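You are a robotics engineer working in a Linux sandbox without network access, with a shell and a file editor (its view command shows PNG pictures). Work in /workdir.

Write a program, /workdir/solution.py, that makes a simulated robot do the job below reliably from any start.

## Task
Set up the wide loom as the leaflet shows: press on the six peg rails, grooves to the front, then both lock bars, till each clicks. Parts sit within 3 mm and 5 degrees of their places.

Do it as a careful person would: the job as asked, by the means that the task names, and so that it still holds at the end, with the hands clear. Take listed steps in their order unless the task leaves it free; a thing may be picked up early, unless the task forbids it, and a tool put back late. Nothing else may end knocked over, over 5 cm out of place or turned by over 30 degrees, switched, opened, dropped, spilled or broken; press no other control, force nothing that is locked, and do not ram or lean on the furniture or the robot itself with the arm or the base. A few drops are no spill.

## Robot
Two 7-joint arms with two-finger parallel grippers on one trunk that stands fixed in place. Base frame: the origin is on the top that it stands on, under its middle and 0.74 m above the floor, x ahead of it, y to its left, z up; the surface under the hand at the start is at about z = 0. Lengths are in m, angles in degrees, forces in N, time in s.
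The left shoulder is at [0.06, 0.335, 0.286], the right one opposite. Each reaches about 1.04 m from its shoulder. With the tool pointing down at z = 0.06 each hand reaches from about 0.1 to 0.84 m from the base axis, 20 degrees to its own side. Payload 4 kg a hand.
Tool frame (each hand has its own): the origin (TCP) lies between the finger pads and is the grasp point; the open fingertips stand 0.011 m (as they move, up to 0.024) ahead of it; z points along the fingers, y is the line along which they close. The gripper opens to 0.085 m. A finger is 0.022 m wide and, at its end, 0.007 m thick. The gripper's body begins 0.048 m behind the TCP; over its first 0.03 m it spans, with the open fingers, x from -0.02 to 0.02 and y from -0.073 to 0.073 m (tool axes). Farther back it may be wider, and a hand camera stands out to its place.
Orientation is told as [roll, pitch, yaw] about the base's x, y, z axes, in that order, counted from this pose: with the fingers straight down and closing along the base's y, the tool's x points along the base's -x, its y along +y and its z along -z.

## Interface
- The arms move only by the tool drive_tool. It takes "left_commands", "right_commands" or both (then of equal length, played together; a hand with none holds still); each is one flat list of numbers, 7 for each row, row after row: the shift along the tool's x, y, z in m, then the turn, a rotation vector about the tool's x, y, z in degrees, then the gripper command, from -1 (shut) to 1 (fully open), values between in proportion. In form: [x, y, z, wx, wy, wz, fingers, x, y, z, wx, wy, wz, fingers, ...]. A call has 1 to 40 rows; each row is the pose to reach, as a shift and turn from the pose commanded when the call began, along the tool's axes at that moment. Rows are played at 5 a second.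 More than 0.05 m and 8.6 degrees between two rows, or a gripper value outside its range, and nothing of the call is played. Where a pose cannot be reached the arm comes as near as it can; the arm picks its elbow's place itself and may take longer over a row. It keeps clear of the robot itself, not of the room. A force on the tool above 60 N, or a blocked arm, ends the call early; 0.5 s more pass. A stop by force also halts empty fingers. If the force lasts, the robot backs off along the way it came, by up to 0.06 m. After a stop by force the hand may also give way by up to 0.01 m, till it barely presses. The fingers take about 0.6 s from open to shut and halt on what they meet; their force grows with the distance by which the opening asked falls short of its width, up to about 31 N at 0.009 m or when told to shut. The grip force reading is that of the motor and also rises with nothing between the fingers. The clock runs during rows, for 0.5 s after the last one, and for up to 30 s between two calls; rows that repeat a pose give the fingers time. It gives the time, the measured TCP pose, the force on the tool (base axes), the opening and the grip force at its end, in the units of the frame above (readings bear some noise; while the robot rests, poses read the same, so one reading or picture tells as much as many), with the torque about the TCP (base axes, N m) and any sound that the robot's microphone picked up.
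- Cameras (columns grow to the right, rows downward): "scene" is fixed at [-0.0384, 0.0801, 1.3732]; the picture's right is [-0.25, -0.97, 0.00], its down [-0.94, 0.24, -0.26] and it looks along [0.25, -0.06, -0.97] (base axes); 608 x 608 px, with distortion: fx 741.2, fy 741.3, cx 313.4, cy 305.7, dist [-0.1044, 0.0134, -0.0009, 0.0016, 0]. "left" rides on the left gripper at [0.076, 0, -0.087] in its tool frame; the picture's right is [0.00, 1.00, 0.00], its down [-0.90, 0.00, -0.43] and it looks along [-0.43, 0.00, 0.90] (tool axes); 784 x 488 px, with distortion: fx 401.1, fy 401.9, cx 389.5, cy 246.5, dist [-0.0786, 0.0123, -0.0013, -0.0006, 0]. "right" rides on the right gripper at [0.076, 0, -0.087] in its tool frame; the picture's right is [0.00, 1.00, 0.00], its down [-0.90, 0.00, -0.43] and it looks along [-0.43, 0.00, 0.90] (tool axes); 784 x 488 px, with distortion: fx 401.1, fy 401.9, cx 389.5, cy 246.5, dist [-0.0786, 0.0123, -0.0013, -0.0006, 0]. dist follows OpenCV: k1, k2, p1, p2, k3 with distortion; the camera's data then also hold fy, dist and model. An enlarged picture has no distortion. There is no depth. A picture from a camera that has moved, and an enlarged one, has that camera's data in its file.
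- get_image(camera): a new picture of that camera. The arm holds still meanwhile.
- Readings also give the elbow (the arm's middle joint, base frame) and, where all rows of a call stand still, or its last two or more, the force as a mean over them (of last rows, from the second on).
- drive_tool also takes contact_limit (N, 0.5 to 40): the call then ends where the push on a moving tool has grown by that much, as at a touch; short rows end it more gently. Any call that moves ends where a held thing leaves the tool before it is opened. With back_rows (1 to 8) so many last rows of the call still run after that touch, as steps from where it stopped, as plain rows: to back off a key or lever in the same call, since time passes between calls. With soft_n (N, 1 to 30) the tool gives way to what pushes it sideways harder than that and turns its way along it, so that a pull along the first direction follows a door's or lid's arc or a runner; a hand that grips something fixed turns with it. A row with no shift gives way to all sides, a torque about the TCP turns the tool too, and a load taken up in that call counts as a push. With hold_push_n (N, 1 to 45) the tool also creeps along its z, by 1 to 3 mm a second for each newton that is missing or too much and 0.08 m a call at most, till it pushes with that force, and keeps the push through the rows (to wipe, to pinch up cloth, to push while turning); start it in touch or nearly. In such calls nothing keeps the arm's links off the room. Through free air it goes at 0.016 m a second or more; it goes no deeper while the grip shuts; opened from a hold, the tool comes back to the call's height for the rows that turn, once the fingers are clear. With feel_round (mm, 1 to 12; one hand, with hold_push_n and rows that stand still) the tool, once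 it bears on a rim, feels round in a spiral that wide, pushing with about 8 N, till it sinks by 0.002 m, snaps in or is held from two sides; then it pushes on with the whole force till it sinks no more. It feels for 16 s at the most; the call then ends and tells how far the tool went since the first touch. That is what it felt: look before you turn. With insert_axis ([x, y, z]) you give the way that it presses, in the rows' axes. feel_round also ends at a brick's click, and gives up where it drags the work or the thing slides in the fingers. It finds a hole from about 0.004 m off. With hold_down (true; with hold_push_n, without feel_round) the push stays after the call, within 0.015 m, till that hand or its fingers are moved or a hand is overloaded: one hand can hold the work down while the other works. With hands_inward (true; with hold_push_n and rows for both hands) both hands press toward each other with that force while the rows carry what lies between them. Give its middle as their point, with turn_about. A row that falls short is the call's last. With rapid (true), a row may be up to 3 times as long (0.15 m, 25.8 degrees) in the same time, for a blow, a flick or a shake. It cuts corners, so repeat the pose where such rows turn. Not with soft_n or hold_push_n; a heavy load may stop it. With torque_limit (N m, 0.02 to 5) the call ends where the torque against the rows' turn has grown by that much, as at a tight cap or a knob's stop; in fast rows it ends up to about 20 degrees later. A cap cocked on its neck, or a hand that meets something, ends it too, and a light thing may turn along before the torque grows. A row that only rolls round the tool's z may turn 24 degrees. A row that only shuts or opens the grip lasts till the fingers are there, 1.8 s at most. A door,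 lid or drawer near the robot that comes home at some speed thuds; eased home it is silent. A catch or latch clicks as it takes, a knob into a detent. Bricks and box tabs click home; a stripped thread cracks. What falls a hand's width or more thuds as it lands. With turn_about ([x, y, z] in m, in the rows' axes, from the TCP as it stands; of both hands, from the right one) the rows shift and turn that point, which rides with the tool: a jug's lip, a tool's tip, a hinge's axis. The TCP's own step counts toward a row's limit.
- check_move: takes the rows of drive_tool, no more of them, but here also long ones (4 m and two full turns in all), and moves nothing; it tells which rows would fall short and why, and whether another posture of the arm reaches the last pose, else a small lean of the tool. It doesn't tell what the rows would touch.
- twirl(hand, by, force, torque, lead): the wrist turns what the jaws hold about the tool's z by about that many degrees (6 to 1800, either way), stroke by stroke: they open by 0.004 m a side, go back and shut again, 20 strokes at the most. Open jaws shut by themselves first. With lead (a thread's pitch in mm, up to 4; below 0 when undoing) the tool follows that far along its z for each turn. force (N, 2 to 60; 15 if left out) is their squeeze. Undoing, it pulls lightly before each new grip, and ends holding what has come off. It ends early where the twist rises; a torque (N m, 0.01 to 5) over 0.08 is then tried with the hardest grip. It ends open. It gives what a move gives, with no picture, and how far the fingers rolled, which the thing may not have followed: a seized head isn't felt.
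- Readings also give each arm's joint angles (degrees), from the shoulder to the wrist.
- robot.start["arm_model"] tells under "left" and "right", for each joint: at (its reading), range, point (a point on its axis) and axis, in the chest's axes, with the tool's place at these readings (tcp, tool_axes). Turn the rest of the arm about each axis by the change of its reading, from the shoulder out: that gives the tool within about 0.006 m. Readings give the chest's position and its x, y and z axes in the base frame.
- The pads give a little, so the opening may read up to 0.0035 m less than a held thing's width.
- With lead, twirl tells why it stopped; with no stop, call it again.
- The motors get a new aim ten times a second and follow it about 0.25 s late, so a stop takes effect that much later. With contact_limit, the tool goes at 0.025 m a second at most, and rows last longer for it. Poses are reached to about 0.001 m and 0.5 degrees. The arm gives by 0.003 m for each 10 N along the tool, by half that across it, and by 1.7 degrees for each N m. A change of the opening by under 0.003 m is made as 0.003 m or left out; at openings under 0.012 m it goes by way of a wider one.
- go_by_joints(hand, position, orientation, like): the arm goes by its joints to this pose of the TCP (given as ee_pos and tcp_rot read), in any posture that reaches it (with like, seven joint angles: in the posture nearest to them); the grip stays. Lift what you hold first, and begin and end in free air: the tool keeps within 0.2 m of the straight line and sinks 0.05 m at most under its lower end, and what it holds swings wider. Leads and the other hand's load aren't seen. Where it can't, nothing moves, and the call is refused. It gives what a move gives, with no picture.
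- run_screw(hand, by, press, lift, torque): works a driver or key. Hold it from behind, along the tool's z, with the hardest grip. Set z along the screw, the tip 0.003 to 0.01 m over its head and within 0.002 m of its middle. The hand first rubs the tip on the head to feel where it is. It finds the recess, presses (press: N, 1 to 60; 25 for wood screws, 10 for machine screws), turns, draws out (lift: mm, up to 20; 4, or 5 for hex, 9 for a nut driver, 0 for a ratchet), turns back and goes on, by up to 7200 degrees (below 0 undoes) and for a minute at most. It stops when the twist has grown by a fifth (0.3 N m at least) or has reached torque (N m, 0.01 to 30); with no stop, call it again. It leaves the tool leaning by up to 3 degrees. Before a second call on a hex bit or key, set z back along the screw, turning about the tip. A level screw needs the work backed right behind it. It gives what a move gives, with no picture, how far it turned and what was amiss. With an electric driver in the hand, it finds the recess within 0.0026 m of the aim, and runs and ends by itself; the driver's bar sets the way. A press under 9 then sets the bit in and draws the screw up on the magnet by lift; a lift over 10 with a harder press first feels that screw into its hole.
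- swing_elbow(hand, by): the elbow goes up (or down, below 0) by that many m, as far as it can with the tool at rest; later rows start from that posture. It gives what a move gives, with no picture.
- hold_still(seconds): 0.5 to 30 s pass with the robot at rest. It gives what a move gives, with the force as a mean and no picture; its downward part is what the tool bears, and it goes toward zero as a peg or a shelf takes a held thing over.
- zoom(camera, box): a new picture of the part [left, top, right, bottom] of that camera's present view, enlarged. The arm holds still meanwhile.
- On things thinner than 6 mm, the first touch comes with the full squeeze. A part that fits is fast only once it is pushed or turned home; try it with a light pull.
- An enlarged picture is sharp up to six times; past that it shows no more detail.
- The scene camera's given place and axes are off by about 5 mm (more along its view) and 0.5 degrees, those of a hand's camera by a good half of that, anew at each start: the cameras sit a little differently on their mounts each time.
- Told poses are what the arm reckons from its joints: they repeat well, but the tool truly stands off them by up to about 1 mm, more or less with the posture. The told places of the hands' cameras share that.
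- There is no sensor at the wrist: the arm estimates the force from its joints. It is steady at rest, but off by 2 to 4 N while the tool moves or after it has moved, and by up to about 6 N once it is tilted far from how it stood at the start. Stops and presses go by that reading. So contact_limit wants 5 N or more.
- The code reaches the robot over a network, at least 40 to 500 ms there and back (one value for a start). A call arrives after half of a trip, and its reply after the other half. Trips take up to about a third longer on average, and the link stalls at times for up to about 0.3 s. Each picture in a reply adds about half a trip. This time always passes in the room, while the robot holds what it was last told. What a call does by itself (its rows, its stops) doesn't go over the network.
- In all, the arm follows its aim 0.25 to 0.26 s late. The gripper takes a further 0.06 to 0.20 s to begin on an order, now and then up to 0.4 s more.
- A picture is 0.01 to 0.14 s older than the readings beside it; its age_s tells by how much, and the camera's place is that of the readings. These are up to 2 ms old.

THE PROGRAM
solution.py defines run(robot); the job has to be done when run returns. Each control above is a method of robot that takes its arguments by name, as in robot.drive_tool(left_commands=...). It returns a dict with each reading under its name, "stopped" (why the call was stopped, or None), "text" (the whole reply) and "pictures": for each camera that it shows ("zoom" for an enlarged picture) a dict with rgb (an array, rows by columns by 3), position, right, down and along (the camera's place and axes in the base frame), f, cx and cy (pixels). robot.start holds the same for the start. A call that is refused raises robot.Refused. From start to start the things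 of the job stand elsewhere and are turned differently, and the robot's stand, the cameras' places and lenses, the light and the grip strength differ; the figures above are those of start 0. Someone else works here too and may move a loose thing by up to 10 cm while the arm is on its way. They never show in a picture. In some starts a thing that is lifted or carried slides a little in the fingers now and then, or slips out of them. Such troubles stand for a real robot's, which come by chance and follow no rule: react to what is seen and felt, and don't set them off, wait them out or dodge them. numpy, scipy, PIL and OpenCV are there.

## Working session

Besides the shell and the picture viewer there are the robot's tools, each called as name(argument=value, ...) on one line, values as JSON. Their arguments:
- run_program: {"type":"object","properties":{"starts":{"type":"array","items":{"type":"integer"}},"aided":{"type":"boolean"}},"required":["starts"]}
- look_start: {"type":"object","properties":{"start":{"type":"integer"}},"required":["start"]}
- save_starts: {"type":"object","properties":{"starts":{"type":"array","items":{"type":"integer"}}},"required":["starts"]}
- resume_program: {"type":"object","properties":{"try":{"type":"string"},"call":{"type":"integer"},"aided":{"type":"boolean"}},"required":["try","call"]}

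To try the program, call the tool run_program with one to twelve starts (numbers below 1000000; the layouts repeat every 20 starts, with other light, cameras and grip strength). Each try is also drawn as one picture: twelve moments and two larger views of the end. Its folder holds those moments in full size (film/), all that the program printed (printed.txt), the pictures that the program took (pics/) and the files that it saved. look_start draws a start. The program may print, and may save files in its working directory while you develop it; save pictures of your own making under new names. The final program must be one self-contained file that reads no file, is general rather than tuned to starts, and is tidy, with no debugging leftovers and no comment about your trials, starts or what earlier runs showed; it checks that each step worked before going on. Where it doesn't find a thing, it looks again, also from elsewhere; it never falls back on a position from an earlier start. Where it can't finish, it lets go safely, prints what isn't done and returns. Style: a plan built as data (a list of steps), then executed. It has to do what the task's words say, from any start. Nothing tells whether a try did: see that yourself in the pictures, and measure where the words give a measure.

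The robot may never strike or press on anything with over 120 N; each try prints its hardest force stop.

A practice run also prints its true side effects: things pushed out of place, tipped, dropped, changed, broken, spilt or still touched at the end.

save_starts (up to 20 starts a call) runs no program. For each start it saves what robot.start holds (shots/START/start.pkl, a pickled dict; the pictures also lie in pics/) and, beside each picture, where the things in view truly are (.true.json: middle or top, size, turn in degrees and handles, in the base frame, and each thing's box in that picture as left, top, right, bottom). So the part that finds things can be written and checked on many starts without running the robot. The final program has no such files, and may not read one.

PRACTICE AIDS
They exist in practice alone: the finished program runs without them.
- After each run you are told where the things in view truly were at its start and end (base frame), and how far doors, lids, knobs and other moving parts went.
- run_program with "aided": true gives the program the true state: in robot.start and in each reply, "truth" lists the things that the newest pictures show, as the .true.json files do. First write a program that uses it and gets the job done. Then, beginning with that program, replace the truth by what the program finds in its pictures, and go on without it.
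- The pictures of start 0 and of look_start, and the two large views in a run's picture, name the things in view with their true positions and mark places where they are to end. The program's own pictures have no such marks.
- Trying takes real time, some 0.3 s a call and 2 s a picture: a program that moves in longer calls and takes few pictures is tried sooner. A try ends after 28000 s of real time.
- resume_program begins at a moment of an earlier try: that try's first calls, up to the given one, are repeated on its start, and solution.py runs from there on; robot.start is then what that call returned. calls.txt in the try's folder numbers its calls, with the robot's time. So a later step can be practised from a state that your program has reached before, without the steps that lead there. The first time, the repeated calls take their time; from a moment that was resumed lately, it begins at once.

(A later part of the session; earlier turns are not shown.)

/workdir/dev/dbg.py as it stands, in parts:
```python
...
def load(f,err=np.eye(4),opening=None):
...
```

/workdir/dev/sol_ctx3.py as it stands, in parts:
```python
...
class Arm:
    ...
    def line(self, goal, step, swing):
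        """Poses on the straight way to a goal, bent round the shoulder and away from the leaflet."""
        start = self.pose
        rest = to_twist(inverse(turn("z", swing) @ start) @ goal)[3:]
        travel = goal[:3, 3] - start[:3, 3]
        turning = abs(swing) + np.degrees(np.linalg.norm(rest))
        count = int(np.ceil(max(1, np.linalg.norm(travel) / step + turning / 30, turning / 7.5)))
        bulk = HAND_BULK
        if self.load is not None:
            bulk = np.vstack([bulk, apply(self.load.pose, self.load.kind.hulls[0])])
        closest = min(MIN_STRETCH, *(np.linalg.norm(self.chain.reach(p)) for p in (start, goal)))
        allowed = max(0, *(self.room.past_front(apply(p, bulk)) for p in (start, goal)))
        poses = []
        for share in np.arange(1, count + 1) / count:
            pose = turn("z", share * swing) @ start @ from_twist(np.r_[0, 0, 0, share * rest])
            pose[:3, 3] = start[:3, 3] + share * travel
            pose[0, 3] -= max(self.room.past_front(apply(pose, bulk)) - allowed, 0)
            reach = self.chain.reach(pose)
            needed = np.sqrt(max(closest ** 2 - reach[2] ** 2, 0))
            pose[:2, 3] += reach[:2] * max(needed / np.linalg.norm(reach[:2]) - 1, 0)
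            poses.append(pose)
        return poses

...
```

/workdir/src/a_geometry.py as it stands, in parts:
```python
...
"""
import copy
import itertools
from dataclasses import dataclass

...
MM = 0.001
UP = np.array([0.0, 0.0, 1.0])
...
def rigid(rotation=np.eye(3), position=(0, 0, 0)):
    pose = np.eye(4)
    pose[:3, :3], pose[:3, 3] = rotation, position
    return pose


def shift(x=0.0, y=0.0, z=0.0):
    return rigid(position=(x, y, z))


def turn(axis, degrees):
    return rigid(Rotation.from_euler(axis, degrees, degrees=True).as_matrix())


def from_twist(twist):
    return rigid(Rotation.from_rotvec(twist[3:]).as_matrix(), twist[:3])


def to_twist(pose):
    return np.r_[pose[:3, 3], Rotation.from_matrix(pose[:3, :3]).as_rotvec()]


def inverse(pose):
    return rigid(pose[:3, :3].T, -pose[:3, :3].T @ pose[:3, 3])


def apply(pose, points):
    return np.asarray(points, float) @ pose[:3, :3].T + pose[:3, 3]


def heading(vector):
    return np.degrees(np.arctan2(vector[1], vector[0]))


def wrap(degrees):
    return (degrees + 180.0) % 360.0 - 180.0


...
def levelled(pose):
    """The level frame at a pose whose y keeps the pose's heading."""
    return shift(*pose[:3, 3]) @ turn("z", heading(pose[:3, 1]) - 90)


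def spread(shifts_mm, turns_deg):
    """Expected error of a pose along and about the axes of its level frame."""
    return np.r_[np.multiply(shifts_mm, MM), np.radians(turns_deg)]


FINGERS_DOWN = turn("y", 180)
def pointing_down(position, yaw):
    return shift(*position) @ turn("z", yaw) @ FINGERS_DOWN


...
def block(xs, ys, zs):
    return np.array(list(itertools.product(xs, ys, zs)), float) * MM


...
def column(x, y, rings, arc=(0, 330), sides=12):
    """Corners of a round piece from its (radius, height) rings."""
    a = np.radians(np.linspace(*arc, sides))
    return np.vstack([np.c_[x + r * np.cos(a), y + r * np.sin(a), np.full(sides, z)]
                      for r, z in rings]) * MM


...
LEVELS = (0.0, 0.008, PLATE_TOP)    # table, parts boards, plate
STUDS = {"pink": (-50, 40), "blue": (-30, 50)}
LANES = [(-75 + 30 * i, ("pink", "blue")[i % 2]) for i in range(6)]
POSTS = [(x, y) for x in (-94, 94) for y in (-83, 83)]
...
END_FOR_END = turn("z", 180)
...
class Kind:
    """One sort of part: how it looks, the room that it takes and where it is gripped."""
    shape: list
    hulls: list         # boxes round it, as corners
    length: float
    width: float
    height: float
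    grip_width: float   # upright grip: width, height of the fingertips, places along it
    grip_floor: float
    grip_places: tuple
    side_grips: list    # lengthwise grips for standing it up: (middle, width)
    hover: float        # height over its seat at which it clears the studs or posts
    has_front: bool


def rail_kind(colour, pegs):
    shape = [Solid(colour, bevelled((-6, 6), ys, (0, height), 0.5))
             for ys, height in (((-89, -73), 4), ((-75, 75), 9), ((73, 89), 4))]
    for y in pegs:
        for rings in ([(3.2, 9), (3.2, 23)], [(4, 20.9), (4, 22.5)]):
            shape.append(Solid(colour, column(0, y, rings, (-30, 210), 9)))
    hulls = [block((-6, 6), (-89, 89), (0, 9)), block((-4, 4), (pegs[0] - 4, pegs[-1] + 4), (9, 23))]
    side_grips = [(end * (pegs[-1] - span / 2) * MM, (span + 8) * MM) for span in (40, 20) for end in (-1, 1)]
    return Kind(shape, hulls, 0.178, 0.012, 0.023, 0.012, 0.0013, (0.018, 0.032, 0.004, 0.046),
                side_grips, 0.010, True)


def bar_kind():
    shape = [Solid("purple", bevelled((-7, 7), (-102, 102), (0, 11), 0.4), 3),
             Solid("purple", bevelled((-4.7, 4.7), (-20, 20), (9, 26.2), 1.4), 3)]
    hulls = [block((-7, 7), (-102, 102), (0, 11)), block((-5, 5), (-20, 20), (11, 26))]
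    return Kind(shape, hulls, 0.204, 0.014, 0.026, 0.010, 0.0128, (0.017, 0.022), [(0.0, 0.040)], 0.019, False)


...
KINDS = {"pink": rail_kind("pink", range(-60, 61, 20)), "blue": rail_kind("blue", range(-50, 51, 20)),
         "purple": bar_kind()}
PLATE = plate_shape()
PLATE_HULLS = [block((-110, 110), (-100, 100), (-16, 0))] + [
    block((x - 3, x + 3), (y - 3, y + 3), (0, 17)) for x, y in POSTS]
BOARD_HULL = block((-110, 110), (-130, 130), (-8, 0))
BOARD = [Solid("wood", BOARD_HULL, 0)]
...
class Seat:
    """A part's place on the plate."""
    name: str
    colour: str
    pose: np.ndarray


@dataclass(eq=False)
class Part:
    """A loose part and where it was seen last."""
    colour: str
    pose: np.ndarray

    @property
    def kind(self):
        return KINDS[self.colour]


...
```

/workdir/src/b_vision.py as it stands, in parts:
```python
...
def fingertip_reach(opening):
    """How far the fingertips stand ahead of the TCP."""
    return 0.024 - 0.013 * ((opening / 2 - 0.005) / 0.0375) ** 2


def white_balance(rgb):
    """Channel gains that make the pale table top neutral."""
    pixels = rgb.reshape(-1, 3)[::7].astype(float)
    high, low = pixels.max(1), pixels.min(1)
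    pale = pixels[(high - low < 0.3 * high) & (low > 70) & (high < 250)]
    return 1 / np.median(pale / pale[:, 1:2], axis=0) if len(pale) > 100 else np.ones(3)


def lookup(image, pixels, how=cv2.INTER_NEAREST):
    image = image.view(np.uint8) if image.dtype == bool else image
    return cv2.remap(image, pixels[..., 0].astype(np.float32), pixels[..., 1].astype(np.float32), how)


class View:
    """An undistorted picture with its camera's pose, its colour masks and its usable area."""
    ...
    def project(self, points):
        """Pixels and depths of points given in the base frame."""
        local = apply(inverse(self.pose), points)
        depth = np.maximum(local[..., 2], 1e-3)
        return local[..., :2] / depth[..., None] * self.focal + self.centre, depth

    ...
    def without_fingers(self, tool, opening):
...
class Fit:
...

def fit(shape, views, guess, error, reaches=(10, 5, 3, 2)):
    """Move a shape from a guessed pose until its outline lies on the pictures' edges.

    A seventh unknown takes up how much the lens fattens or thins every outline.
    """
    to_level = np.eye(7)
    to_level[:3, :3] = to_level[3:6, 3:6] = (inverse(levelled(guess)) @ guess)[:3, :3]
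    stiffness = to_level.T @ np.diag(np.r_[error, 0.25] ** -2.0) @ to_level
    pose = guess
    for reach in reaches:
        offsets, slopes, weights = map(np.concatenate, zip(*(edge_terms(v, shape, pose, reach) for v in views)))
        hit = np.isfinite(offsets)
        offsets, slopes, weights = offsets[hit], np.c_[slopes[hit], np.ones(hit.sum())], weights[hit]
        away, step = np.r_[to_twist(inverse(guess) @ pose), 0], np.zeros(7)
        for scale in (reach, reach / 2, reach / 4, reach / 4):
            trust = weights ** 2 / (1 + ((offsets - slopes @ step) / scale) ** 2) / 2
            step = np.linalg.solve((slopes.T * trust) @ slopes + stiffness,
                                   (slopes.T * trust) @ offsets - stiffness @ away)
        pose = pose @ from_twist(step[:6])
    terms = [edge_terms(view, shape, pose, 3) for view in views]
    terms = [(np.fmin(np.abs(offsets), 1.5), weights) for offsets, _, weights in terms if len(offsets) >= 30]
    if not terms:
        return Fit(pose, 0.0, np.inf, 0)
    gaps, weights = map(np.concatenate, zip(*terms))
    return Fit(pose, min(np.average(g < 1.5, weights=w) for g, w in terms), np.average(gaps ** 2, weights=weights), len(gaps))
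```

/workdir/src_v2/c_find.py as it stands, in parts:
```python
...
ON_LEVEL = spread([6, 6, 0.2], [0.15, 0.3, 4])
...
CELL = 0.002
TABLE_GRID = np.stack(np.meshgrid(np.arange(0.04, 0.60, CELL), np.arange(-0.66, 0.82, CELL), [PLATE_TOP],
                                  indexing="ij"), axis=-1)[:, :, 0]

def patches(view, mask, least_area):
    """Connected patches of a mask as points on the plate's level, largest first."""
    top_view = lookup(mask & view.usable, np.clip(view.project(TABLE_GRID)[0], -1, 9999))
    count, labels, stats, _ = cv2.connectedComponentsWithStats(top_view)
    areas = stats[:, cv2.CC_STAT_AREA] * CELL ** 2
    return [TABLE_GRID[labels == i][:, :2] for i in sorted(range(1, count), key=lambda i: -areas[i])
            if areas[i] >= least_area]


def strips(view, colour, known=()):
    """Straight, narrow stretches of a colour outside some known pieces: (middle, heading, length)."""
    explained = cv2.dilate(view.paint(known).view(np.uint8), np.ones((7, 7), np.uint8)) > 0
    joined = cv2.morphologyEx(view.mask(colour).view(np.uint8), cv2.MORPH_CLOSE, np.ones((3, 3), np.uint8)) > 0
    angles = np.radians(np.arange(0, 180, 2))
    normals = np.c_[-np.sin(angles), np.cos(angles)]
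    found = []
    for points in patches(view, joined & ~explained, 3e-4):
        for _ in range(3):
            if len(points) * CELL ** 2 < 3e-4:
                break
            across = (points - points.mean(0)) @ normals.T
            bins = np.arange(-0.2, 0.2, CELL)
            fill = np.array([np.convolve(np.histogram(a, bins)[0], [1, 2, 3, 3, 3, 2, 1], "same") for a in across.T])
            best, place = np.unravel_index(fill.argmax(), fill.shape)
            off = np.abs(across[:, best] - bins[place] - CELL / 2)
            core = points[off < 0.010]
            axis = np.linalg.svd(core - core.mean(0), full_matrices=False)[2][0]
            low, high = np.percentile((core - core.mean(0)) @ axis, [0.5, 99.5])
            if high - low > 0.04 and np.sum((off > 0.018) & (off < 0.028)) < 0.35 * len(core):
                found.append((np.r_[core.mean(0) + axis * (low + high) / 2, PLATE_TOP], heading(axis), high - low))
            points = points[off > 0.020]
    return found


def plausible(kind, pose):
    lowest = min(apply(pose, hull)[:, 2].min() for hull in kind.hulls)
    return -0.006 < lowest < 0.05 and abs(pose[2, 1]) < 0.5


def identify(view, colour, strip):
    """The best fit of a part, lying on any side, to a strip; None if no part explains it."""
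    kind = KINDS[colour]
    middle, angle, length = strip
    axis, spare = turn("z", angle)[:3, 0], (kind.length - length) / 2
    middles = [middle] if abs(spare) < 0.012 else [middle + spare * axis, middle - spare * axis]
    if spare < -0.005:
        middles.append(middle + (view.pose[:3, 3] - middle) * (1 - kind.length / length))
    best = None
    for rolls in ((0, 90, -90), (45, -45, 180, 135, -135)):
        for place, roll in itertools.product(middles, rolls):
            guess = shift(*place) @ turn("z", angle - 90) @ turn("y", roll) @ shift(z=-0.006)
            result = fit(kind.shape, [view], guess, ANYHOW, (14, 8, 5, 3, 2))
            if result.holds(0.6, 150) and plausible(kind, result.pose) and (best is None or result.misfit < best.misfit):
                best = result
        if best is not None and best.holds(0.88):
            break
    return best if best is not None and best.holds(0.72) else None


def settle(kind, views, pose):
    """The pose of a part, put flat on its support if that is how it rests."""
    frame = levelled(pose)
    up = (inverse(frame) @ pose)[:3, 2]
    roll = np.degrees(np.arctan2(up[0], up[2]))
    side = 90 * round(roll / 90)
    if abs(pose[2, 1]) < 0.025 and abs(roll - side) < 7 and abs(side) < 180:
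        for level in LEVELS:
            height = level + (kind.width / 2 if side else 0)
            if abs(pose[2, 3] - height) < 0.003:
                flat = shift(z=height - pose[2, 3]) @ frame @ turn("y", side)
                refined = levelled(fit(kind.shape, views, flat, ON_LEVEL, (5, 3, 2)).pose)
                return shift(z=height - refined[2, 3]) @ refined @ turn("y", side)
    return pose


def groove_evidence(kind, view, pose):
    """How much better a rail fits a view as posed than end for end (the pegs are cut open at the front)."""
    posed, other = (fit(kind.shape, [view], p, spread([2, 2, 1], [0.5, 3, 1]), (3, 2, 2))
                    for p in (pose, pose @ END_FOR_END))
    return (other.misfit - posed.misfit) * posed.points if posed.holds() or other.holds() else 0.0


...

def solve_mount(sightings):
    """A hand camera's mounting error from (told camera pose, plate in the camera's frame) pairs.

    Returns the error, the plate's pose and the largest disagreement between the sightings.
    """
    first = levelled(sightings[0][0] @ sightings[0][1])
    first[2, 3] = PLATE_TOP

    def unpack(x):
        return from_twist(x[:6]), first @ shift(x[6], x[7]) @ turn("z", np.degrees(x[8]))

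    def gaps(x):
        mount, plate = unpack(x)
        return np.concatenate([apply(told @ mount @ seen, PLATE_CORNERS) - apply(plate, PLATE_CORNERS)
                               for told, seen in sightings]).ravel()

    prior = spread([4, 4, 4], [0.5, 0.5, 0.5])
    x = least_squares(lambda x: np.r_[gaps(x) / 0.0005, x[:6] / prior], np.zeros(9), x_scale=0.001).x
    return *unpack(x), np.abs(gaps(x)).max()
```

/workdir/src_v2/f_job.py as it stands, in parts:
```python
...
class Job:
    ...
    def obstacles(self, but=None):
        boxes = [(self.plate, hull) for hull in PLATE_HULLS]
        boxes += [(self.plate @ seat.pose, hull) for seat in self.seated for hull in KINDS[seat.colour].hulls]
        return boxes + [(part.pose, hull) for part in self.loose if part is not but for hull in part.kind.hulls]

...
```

```bash
cd /workdir && cat > src/d_arm.py <<'EOF'


# ---------------------------------------------------------------- the arms

MIN_STRETCH, MAX_STRETCH = 0.255, 0.715     # shoulder to wrist
LEAST_SHOULDER_LEAN = np.radians(8)         # with the upper arm nearer to upright, the posture flips
ELBOW_SWING = -20.0                         # third joint: elbow up and a little outward
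FULL_OPENING = 0.085
PRESS_STEP = 0.002
LIGHT_PUSH = 14.0
HAND_CAMERA = block((60, 100), (-25, 25), (-110, -70))
HAND_BULK = np.vstack([HAND_CAMERA, block((-20, 20), (-73, 0, 73), (-48, -78)),
                       column(0, 0, [(42, -80), (48, -160), (52, -310)])])


def hand_points(opening):
    """Points on and in the gripper, in the tool frame."""
    tip, inner = fingertip_reach(opening) / MM, opening / 2 / MM
    fingers = [block(np.linspace(-11, 11, 5), side * np.linspace(inner, inner + thickness, 3), (tip - back,))
               for side in (-1, 1) for back, thickness in ((0, 7.5), (6, 8), (12, 9.5), (20, 13), (30, 17), (42, 24))]
    return np.vstack(fingers + [HAND_BULK])


class Trouble(Exception):
    """Something did not work out; the hand is to let go, look and try again."""


@dataclass
class Room:
    """What both arms share: the bounds to keep and what has been heard and felt."""
    front: float = 0.45         # foot of the leaflet that leans back behind the parts
    right: float = -0.48
    clicks: int = 0             # parts that clicked home, less those that popped out again
    lost_at: np.ndarray = None  # where a part was last let go or lost

    def past_front(self, points):
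        return (points[:, 0] - self.front - 0.5 * points[:, 2]).max()

    def holds(self, points):
        return self.past_front(points) < 0.01 and points[:, 1].min() > self.right

    def parking(self, side):
        return np.array([0.30, 0.68, 0.22] if side > 0 else [0.40, max(self.right + 0.13, -0.52), 0.22])


class Chain:
    """Kinematics of one arm, with its elbow kept up."""

    def __init__(self, model, chest):
        self.zero = np.array(model["at"], float)
        self.limits = np.array(model["range"], float)
        self.points = apply(chest, model["point"])
        axes = np.array(model["axis"], float) @ chest[:3, :3].T
        self.axes = axes / np.linalg.norm(axes, axis=1)[:, None]
        self.tool = chest @ rigid(Rotation.from_matrix(np.array(model["tool_axes"]).T).as_matrix(), model["tcp"])
        self.shoulder = np.r_[self.points[0, :2], self.points[1, 2]]
        self.upper_arm, self.forearm = np.linalg.norm(self.points[[3, 5]] - self.points[[1, 3]], axis=1)
        self.wrist = apply(inverse(self.tool), self.points[5])
        self.roll_sense = np.sign(self.axes[6] @ -self.tool[:3, 2])

    def forward(self, angles):
        """Tool pose, joint points and joint axes at some joint angles."""
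        turns = Rotation.from_rotvec(self.axes * np.radians(angles - self.zero)[:, None]).as_matrix()
        rotation, offset, points, axes = np.eye(3), np.zeros(3), [], []
        for point, axis, about in zip(self.points, self.axes, turns):
            points.append(rotation @ point + offset)
            axes.append(rotation @ axis)
            rotation = rotation @ about
            offset = points[-1] - rotation @ point
        return rigid(rotation, offset) @ self.tool, np.array(points), np.array(axes)

    def reach(self, pose):
        """The way from the shoulder to the wrist."""
        return apply(pose, self.wrist) - self.shoulder

    def cramp(self, pose):
        """How far the wrist is inside the zone round the shoulder in which the arm folds up or flips."""
        reach = self.reach(pose)
        out, up = self.upper_arm * np.sin(LEAST_SHOULDER_LEAN), self.upper_arm * np.cos(LEAST_SHOULDER_LEAN)
        folded = np.sqrt(max(MIN_STRETCH ** 2 - reach[2] ** 2, 0))
        upright = out + np.sqrt(max(self.forearm ** 2 - (reach[2] - up) ** 2, 0))
        return max(max(folded, upright) - np.linalg.norm(reach[:2]), 0)

    def solve(self, pose):
        """Joint angles for a tool pose, or None where it is not well within reach."""
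        reach = self.reach(pose)
        if not MIN_STRETCH < np.linalg.norm(reach) < MAX_STRETCH:
            return None
        angles = np.array([heading(reach) * np.sign(self.axes[0, 2]), 30, ELBOW_SWING, 105, 10, 50, 0])
        angles[6] = -self.roll_sense * heading((inverse(self.forward(angles)[0]) @ pose)[:3, 0])
        free = [0, 1, 3, 4, 5, 6]
        for _ in range(25):
            tool, points, axes = self.forward(angles)
            error = np.r_[pose[:3, 3] - tool[:3, 3], to_twist(pose @ inverse(tool))[3:]]
            if np.abs(error).max() < 0.002:
                angles = wrap(angles)
                inside = (angles > self.limits[:, 0] + 2) & (angles < self.limits[:, 1] - 2)
                return angles if inside.all() and angles[5] > 10 else None
            slopes = np.c_[np.cross(axes, tool[:3, 3] - points), axes][free].T
            step = np.degrees(np.linalg.solve(slopes.T @ slopes + 1e-4 * np.eye(6), slopes.T @ error))
            angles[free] += step * min(1.0, 25 / np.abs(step).max())
        return None


class Arm:
    """One arm with its gripper and hand camera."""

    def __init__(self, robot, name, room):
        self.robot, self.name, self.room = robot, name, room
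        self.side = 1 if name == "left" else -1
        start = robot.start
        chest = rigid(np.array(start["chest axes"], float).T, start["chest position"])
        self.chain = Chain(start["arm_model"][name], chest)
        self.gains = white_balance(start["pictures"][name]["rgb"])
        self.mount_error = np.eye(4)
        self.asked_opening = FULL_OPENING
        self.load = None    # the part in the fingers, posed in the tool frame
        self.parked = False
        self.shunned = []   # tool poses at which something went wrong
        self.read(start)

    def read(self, reply):
        rotation = Rotation.from_euler("xyz", reply[f"{self.name}_tcp_rot"], degrees=True).as_matrix()
        self.pose = rigid(rotation, reply[f"{self.name}_ee_pos"]) @ FINGERS_DOWN
        self.angles = np.array(reply[f"{self.name}_joint angles"], float)
        self.force = np.array(reply[f"{self.name}_ft_force"], float)
        self.opening = reply[f"{self.name}_gripper_width"]
        heard = str(reply.get("heard") or "")
        self.room.clicks += ("snap" in heard or "click" in heard) - ("pop" in heard)
        return reply

    def look(self):
        picture = self.robot.get_image(camera=self.name)["pictures"][self.name]
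        return View(picture, self.gains, self.mount_error).without_fingers(self.pose, self.opening)

    def strain(self, pose):
        """How awkward a tool pose is; infinite where the arm cannot or must not go."""
        near_other = np.linalg.norm(pose[:2, 3] - self.room.parking(-self.side)[:2]) < 0.24
        angles = self.chain.solve(pose) if self.room.holds(apply(pose, HAND_BULK)) and not near_other else None
        if angles is None:
            return np.inf
        stretch = np.linalg.norm(self.chain.reach(pose))
        failures = sum(np.abs(pose - other)[:2, 3].max() < 0.008 and np.abs(pose - other)[:3, :3].max() < 0.2
                       for other in self.shunned)
        return (3 * (angles[6] / 170) ** 6 + 40 * max(0.275 - stretch, 0) + 10 * max(stretch - 0.6, 0)
                + 0.05 * max(22 - angles[5], 0) + 0.05 * max(angles[5] - 100, 0)
                + 60 * self.chain.cramp(pose) + 2.5 * failures)

    def play(self, poses, opening=None, **options):
        """Drive through closely spaced tool poses in one call; returns why it stopped early, if it did."""
        if opening is not None:
            self.asked_opening = opening
        fingers = float(np.clip(2 * self.asked_opening / FULL_OPENING - 1, -1, 1))
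        rows = []
        for pose in poses:
            twist = to_twist(inverse(self.pose) @ pose)
            rows += [*map(float, twist[:3]), *map(float, np.degrees(twist[3:])), fingers]
        self.parked = False
        try:
            stopped = self.read(self.robot.drive_tool(**{f"{self.name}_commands": rows}, **options))["stopped"]
        except self.robot.Refused as refusal:
            raise Trouble(f"a move of the {self.name} arm was refused: {refusal}")
        if self.load is not None and ("left the tool" in (stopped or "") or self.opening < 0.0025):
            lost, self.load = self.load, None
            self.room.lost_at = (self.pose @ lost.pose)[:3, 3]
            raise Trouble(f"the {lost.colour} part slipped out of the fingers")
        return stopped

    def grip(self, opening):
        self.play([self.pose] * 3, opening)

    def swing_to(self, goal):
        """The turn about the vertical that leads to a pose, the way round that the wrist allows."""
        swing = wrap(heading(goal[:3, 1]) - heading(self.pose[:3, 1]))
        sweep = wrap(heading(self.chain.reach(goal)) - heading(self.chain.reach(self.pose)))
        angles = self.chain.solve(goal) if abs(swing) + abs(sweep) > 10 else None
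        if angles is not None:
            swing += 360 * round((self.chain.roll_sense * (angles[6] - self.angles[6]) + sweep - swing) / 360)
        return swing, sweep

    def line(self, goal, step):
        """Poses on the straight way to a goal, bent round the shoulder and away from the leaflet."""
        start, (swing, sweep) = self.pose, self.swing_to(goal)
        rest = to_twist(inverse(turn("z", swing) @ start) @ goal)[3:]
        bulk = HAND_BULK
        if self.load is not None:
            bulk = np.vstack([bulk, apply(self.load.pose, self.load.kind.hulls[0])])
        allowed = max(0, *(self.room.past_front(apply(p, bulk)) for p in (start, goal)))
        cramps = [self.chain.cramp(p) for p in (start, goal)]
        way = []
        for share in np.linspace(0, 1, 41):
            pose = turn("z", share * swing) @ start @ from_twist(np.r_[0, 0, 0, share * rest])
            pose[:3, 3] = (1 - share) * start[:3, 3] + share * goal[:3, 3]
            pose[0, 3] -= max(self.room.past_front(apply(pose, bulk)) - allowed, 0)
            if abs(sweep) > 5:
                outward = turn("z", heading(self.chain.reach(pose)))[:3, 0]
                pose[:3, 3] += outward * max(self.chain.cramp(pose) - np.interp(share, (0, 1), cramps), 0)
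            way.append(pose)
        twists = np.array([to_twist(inverse(a) @ b) for a, b in zip(way, way[1:])])
        travel, turning = np.linalg.norm(twists[:, :3], axis=1), np.degrees(np.linalg.norm(twists[:, 3:], axis=1))
        rows = np.r_[0, np.cumsum(np.maximum(travel / step + turning / 30, turning / 7.5) + 1e-6)]
        marks = np.interp(np.linspace(0, rows[-1], int(rows[-1]) + 2)[1:-1], rows, np.arange(len(way)))
        return [way[int(mark)] @ from_twist(twists[int(mark)] * (mark % 1)) for mark in marks] + [goal]

    def follow(self, poses, opening):
        """Drive along some poses; tells whether the arm got to their end."""
        for chunk in np.array_split(poses, np.ceil(len(poses) / 30)):
            stopped = self.play([*chunk, chunk[-1]], opening)
            if stopped:
                self.shunned.append(poses[-1])
                raise Trouble(f"the {self.name} arm was {stopped}")
            off = to_twist(inverse(self.pose) @ chunk[-1])
            if np.linalg.norm(off[:3]) > 0.006 or np.linalg.norm(off[3:]) > 0.05:
                return False
        return True

    def move(self, goal, opening=None, step=0.035):
        """Go to a pose; where the arm falls short, set its posture right and try once more."""
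        if self.follow(self.line(goal, step), opening):
            return
        if self.pose[2, 3] > 0.08:
            self.straighten()
        if not self.follow(self.line(goal, step), opening):
            self.shunned.append(goal)
            raise Trouble(f"the {self.name} arm fell short")

    def rise_to(self, height, step=0.025):
        if self.pose[2, 3] < height - 0.003:
            self.follow(self.line(shift(z=height - self.pose[2, 3]) @ self.pose, step), None)

    def lower(self, goal):
        """Go down to a pose, stopping at a touch; returns the height that is left."""
        self.play(self.line(goal, 0.005)[:39] + [goal], contact_limit=9)
        return self.pose[2, 3] - goal[2, 3]

    def press(self, height, rub, most):
        """Push straight down, rubbing round while the push is light, up to a click or a force; then ease off."""
        top, rest, clicks = self.pose[2, 3], self.force[2], self.room.clicks
        round_trip = [(rub * np.cos(a), rub * np.sin(a)) for a in np.radians(np.arange(0, 361, 45))] + [(0, 0)] * 2
        asked = height - PRESS_STEP
        stopped = self.play([shift(z=-asked * share) @ self.pose for share in np.linspace(0, 1, 9)[1:]])
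        while not stopped and self.room.clicks <= clicks and self.force[2] - rest < most and asked < height + 0.02:
            places = round_trip if self.force[2] - rest < LIGHT_PUSH else [(0, 0)] * 3
            depths = np.minimum(np.linspace(0.3, 1.3, len(places)), 1) * PRESS_STEP
            stopped = self.play([shift(x, y, -depth) @ self.pose for (x, y), depth in zip(places, depths)])
            asked += PRESS_STEP
            log('press', round((top - self.pose[2, 3] - height) * 1e3, 1), self.force, self.room.clicks)
        ease = asked - (top - self.pose[2, 3]) - 0.0015
        if not stopped and ease > 0:
            self.play([shift(z=ease * share) @ self.pose for share in (0.4, 0.8, 1, 1)])

    def rest_pose(self):
        place = self.room.parking(self.side)
        return pointing_down(place, heading(place - self.chain.shoulder) + 180)

    def straighten(self):
        """Bring the elbow back up, with the tool staying where it is if the arm allows."""
        self.rise_to(0.14)
        pose = self.pose if self.chain.solve(self.pose) is not None else self.rest_pose()
        orientation = Rotation.from_matrix((pose @ FINGERS_DOWN)[:3, :3]).as_euler("xyz", degrees=True)
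        log('straighten', self.name, self.angles, self.pose, pose is self.pose)
        try:
            self.read(self.robot.go_by_joints(hand=self.name, position=pose[:3, 3].tolist(),
                                              orientation=orientation.tolist(), like=self.chain.solve(pose).tolist()))
        except self.robot.Refused as refusal:
            print(f"the {self.name} arm keeps its posture: {refusal}")
EOF
cat > src/e_plan.py <<'EOF'


# ---------------------------------------------------------------- choosing grips

LEANS = (0, 7, -7, 14, -14, 20, -20)
FLIPS = (np.eye(4), END_FOR_END)
STAND_UP_SWING = 60     # past the tipping point, so that the part drops onto its foot
CARRY_HEIGHT = 0.068    # of a carried part's underside


@dataclass
class Grip:
    """The tool's pose in a part's frame, the width that is squeezed and the opening to come in with."""
    pose: np.ndarray
    width: float
    opening: float
    cost: float = 0.0
    slack: float = 0.004    # by how much the fingers may close on another width


@dataclass
class Transfer:
    """Which arm takes a part how, and the pose that the part is to get."""
    arm: Arm
    grip: Grip
    goal: np.ndarray
    cost: float


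class Boxes:
    """Obstacles, given as pairs of a pose and a box's corners."""

    def __init__(self, boxes):
        self.frames = np.array([inverse(pose)[:3] for pose, _ in boxes])
        self.lows, self.highs = (np.array([end(corners, 0) for _, corners in boxes])[..., None] for end in (np.min, np.max))
        self.top = max(apply(pose, corners)[:, 2].max() for pose, corners in boxes)

    def clearance(self, points, horizon=0.025):
        """Least distance from some points to a box, up to a horizon; below 0 inside."""
        local = self.frames[..., :3] @ points[points[:, 2] < self.top + horizon].T + self.frames[..., 3:]
        outside = np.maximum(self.lows - local, local - self.highs)
        distances = np.linalg.norm(np.maximum(outside, 0), axis=1) + np.minimum(outside.max(1), 0)
        return distances.min(initial=horizon)


def pinch(frame, floor, width, place, lean):
    """A grip across a frame's x from above, with its camera to the frame's -y and its tips at a height."""
    lowest_corner = 0.011 * abs(np.sin(np.radians(lean)))
    return (frame @ shift(0, -place, floor + lowest_corner) @ turn("x", -lean)
            @ pointing_down((0, 0, fingertip_reach(width)), 90))


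def upright_grips(kind):
    """Grips across an upright part, off its middle so that the camera sees its near end."""
    for flip, lean, (rank, place), margin in itertools.product(
            FLIPS, LEANS, enumerate(kind.grip_places), (0.012, 0.006)):
        pose = pinch(np.eye(4), kind.grip_floor, kind.grip_width, place, lean)
        ahead, _, depth = apply(inverse(pose), [0, -kind.length / 2, 0.005])
        out_of_sight = max(ahead - 0.076 - 0.125 * depth, 0)
        yield Grip(flip @ pose, kind.grip_width, kind.grip_width + margin,
                   0.06 * abs(lean) + 1.0 * rank + (margin < 0.01) + 300 * out_of_sight)


def lengthwise_grips(part):
    """Grips on the pegs or handle of a part that lies on its side, with the camera on their side."""
    kind, up = part.kind, np.sign(part.pose[2, 0])
    axes = np.c_[[0, 0, 1], [0, up, 0], [-up, 0, 0]]
    for rank, (middle, width) in enumerate(kind.side_grips):
        height = fingertip_reach(width) + 0.0013 - kind.width / 2
        foot = kind.hulls[0][:, 2].max()
        yield Grip(rigid(axes, (up * height, middle, foot + 0.0128)), width, width + 0.004, 0.3 * (rank // 2))


def rough_grips(part):
    """Grips across a part on whichever of its sides is uppermost, anywhere along it and at any depth."""
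    skew = wrap(part.roll - part.side)
    for flip, place in itertools.product(FLIPS, np.arange(-0.09, 0.091, 0.01)):
        frame = turn("y", -part.side) @ flip
        points = apply(inverse(frame), part.kind.points)
        section = points[np.abs(points[:, 1] + place) < 0.012]
        for rise in (0.0015, 0.0055, 0.0105, 0.0175):
            floor = section[:, 2].min() + rise
            near, held = section[section[:, 2] > floor - 0.001], section[section[:, 2] > floor + 0.003]
            held = held[np.abs(held[:, 1] + place) < 0.007]
            if not len(held) or np.ptp(held[:, 0]) < max(np.ptp(near[:, 0]) - 0.001, 0.007):
                continue
            width, middle = np.ptp(near[:, 0]), (near[:, 0].min() + near[:, 0].max()) / 2
            for lean, back, margin in itertools.product((0, 10, -10, 20, -20), {0, round(skew / 12) * 12}, (0.012, 0.005)):
                tips = frame @ shift(middle, 0, floor) @ turn("y", -back * flip[0, 0])
                yield Grip(pinch(tips, 0, width, place, lean), width, width + margin,
                           0.06 * abs(lean) + 0.04 * abs(back) + 20 * abs(place - 0.01) + 80 * rise + (margin < 0.01),
                           slack=0.02)


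def best_transfer(arms, pose, grips, goals, obstacles, dearest):
    """The cheapest way to take a part from a pose to one of some (pose, cost) goals; None if all are too dear."""
    best, goals = Transfer(None, None, None, dearest), sorted(goals, key=lambda goal: goal[1])

    def crowding(tool, opening):
        hand = apply(tool, hand_points(opening))
        on_the_way = np.vstack([hand + rise * UP for rise in (0, 0.008, 0.016, 0.03)])
        return 3000 * (0.0008 - obstacles.clearance(on_the_way, 0.0008))

    for grip in sorted(grips, key=lambda g: g.cost):
        if grip.cost >= best.cost:
            break
        start = pose @ grip.pose
        at_start = grip.cost + crowding(start, grip.opening)
        for arm in arms if at_start < best.cost else ():
            taking = at_start + arm.strain(start) + 0.2 * arm.parked + 0.5 * np.linalg.norm(arm.chain.reach(start))
            for goal, cost in goals:
                if taking + cost >= best.cost:
                    break
                total = taking + cost + arm.strain(goal @ grip.pose)
                if total < best.cost:
                    total += crowding(goal @ grip.pose, grip.width + 0.005)
                if total < best.cost:
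                    best = Transfer(arm, grip, goal, total)
    return best if best.arm is not None else None
EOF
python3 - <<'EOF'
p='/workdir/src/a_geometry.py'; s=open(p).read()
s=s.replace('''    has_front: bool


def rail_kind(colour, pegs):''','''    press_place: float  # where along it a push from above bears evenly
    has_front: bool

    @functools.cached_property
    def points(self):
        """Points all over its boxes."""
        return np.vstack([block(*(np.linspace(low, high, count) / MM
                                  for low, high, count in zip(hull.min(0), hull.max(0), (2, 30, 2))))
                          for hull in self.hulls])


def rail_kind(colour, pegs):''')
s=s.replace('''    hulls = [block((-6, 6), (-89, 89), (0, 9)), block((-4, 4), (pegs[0] - 4, pegs[-1] + 4), (9, 23))]''',
'''    hulls = [block((-6, 6), (-75, 75), (0, 9)), block((-6, 6), (-89, 89), (0, 4)),
             block((-4, 4), (pegs[0] - 4, pegs[-1] + 4), (9, 23))]''')
s=s.replace('''side_grips, 0.010, True)''','''side_grips, 0.010, np.mean(STUDS[colour]) * MM, True)''')
s=s.replace('''[(0.0, 0.040)], 0.019, False)''','''[(0.0, 0.040)], 0.019, 0.0, False)''')
s=s.replace('import copy\n','import copy\nimport functools\n')
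s=s.replace('''PLATE_HULLS = [block((-110, 110), (-100, 100), (-16, 0))] + [
    block((x - 3, x + 3), (y - 3, y + 3), (0, 17)) for x, y in POSTS]
''','''PLATE_HULLS = ([block((-110, 110), (-100, 100), (-16, 0))]
               + [block((x - 3, x + 3), (y - 3, y + 3), (0, 17)) for x, y in POSTS]
               + [block((x - 2.5, x + 2.5), (y - 2.5, y + 2.5), (0, 5)) for x, colour in LANES for y in STUDS[colour]])
OVER_PLATE = block((-110, 110), (-100, 100), (-2, 60))
TABLE_HULL = block((-2000, 2000), (-2000, 2000), (-100, 0))
''')
s=s.replace('''    @property
    def kind(self):
        return KINDS[self.colour]
''','''    stray: bool = False     # turned up after the parts were counted

    @property
    def kind(self):
        return KINDS[self.colour]

    @property
    def points(self):
        return apply(self.pose, self.kind.points)

    @property
    def lowest(self):
        return self.points[:, 2].min()

    @property
    def roll(self):
        """Its turn about its own length, from upright."""
        return -np.degrees(np.arctan2(self.pose[2, 0], self.pose[2, 2]))

    @property
    def side(self):
        """The nearest roll at which it has a side on top."""
        return 90 * round(self.roll / 90)
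''').replace("    pose: np.ndarray\n\n    stray","    pose: np.ndarray\n    stray")
open(p,'w').write(s)

p='/workdir/src/d_arm.py'; s=open(p).read()
s=s.replace("apply(self.load.pose, self.load.kind.hulls[0])","self.load.points")
open(p,'w').write(s)

p='/workdir/src/b_vision.py'; s=open(p).read()
s=s.replace("reaches=(10, 5, 3, 2)):","reaches=(10, 5, 3, 2), tolerance=1.5):")
s=s.replace("np.fmin(np.abs(offsets), 1.5)","np.fmin(np.abs(offsets), tolerance)")
s=s.replace('''    return Fit(pose, min(np.average(g < 1.5, weights=w) for g, w in terms), np.average(gaps ** 2, weights=weights), len(gaps))''',
'''    match = min(np.average(g < tolerance, weights=w) for g, w in terms)
    return Fit(pose, match, np.average(gaps ** 2, weights=weights), len(gaps))''')
open(p,'w').write(s)

p='/workdir/src/c_find.py'; s=open(p).read()
old=s[s.index("def patches("):s.index("def strips(")]
new='''def patches(view, mask, least_area, bridge=0.0):
    """Patches of a mask, joined across gaps, as points on the plate's level; largest first."""
    top_view = lookup(mask & view.usable, np.clip(view.project(TABLE_GRID)[0], -1, 9999))
    top_view = cv2.morphologyEx(top_view, cv2.MORPH_OPEN, np.ones((2, 2), np.uint8))
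    disc = cv2.getStructuringElement(cv2.MORPH_ELLIPSE, (2 * int(bridge / CELL / 2) + 1,) * 2)
    labels = cv2.connectedComponents(cv2.dilate(top_view, disc))[1] * top_view
    areas = np.bincount(labels.ravel()) * CELL ** 2
    return [TABLE_GRID[labels == i][:, :2] for i in np.argsort(-areas) if i and areas[i] >= least_area]


'''
s=s.replace(old,new)
s=s.replace("patches(view, joined & ~explained, 3e-4):\n        for _ in range(3):","patches(view, joined & ~explained, 3e-4, 0.032):\n        for _ in range(4):")
s=s.replace('''def plausible(kind, pose):
    lowest = min(apply(pose, hull)[:, 2].min() for hull in kind.hulls)
    return -0.006 < lowest < 0.05 and abs(pose[2, 1]) < 0.5


def identify(view, colour, strip):
    """The best fit of a part, lying on any side, to a strip; None if no part explains it."""''','''def identify(view, colour, strip):
    """The part, lying on any side, that best explains a strip; None if there is none."""''')
s=s.replace('''            if result.holds(0.6, 150) and plausible(kind, result.pose) and (best is None or result.misfit < best.misfit):
''','''            plausible = -0.006 < Part(colour, result.pose).lowest < 0.055 and abs(result.pose[2, 1]) < 0.5
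            if plausible and result.holds(0.55, 120) and (best is None or result.misfit < best.misfit):
''')
s=s.replace("    return best if best is not None and best.holds(0.72) else None\n","    return best and Part(colour, best.pose)\n")
old=s[s.index("def settle("):s.index("def groove_evidence")]
new='''def settle(part, views):
    """Put a part's pose flat on its support if that is how it rests."""
    pose, side = part.pose, part.side
    if abs(pose[2, 1]) < 0.025 and abs(part.roll - side) < 7 and abs(side) < 180:
        for level in LEVELS:
            height = level + (part.kind.width / 2 if side else 0)
            if abs(pose[2, 3] - height) < 0.003:
                flat = shift(z=height - pose[2, 3]) @ levelled(pose) @ turn("y", side)
                refined = levelled(fit(part.kind.shape, views, flat, ON_LEVEL, (5, 3, 2)).pose)
                part.pose = shift(z=height - refined[2, 3]) @ refined @ turn("y", side)


'''
s=s.replace(old,new)
s=s.replace('''def solve_mount(''','''def find_board(views, parts):
    """The pose of the board that some parts lie on, or None."""
    rails = [part for part in parts if part.kind.has_front]
    if not rails or not views:
        return None
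    middle = np.mean([part.pose[:2, 3] for part in parts], axis=0)
    guesses = [shift(*middle, LEVELS[1]) @ rigid(levelled(rail.pose)[:3, :3]) @ shift(across)
               for rail in rails for across in (-0.02, 0.02)]
    best = min((fit(BOARD, views, guess, spread([30, 30, 0.2], [0.1, 0.1, 6]), (40, 40, 20, 10, 5, 3), 3)
                for guess in guesses), key=lambda result: result.misfit)
    log('board', best, best.pose)
    return shift(z=LEVELS[1] - best.pose[2, 3]) @ levelled(best.pose) if best.holds(0.6) else None


def solve_mount(''')
open(p,'w').write(s)
EOF
python3 - <<'EOF'
import numpy as np
from scipy.spatial.transform import Rotation as R
for a in (30,90,-90,150):
    m=R.from_euler('y',a,degrees=True).as_matrix(); print(a,-np.degrees(np.arctan2(m[2,0],m[2,2])))
EOF
```

```text
30 29.999999999999996
90 89.99999999999999
-90 -89.99999999999999
150 150.0
```

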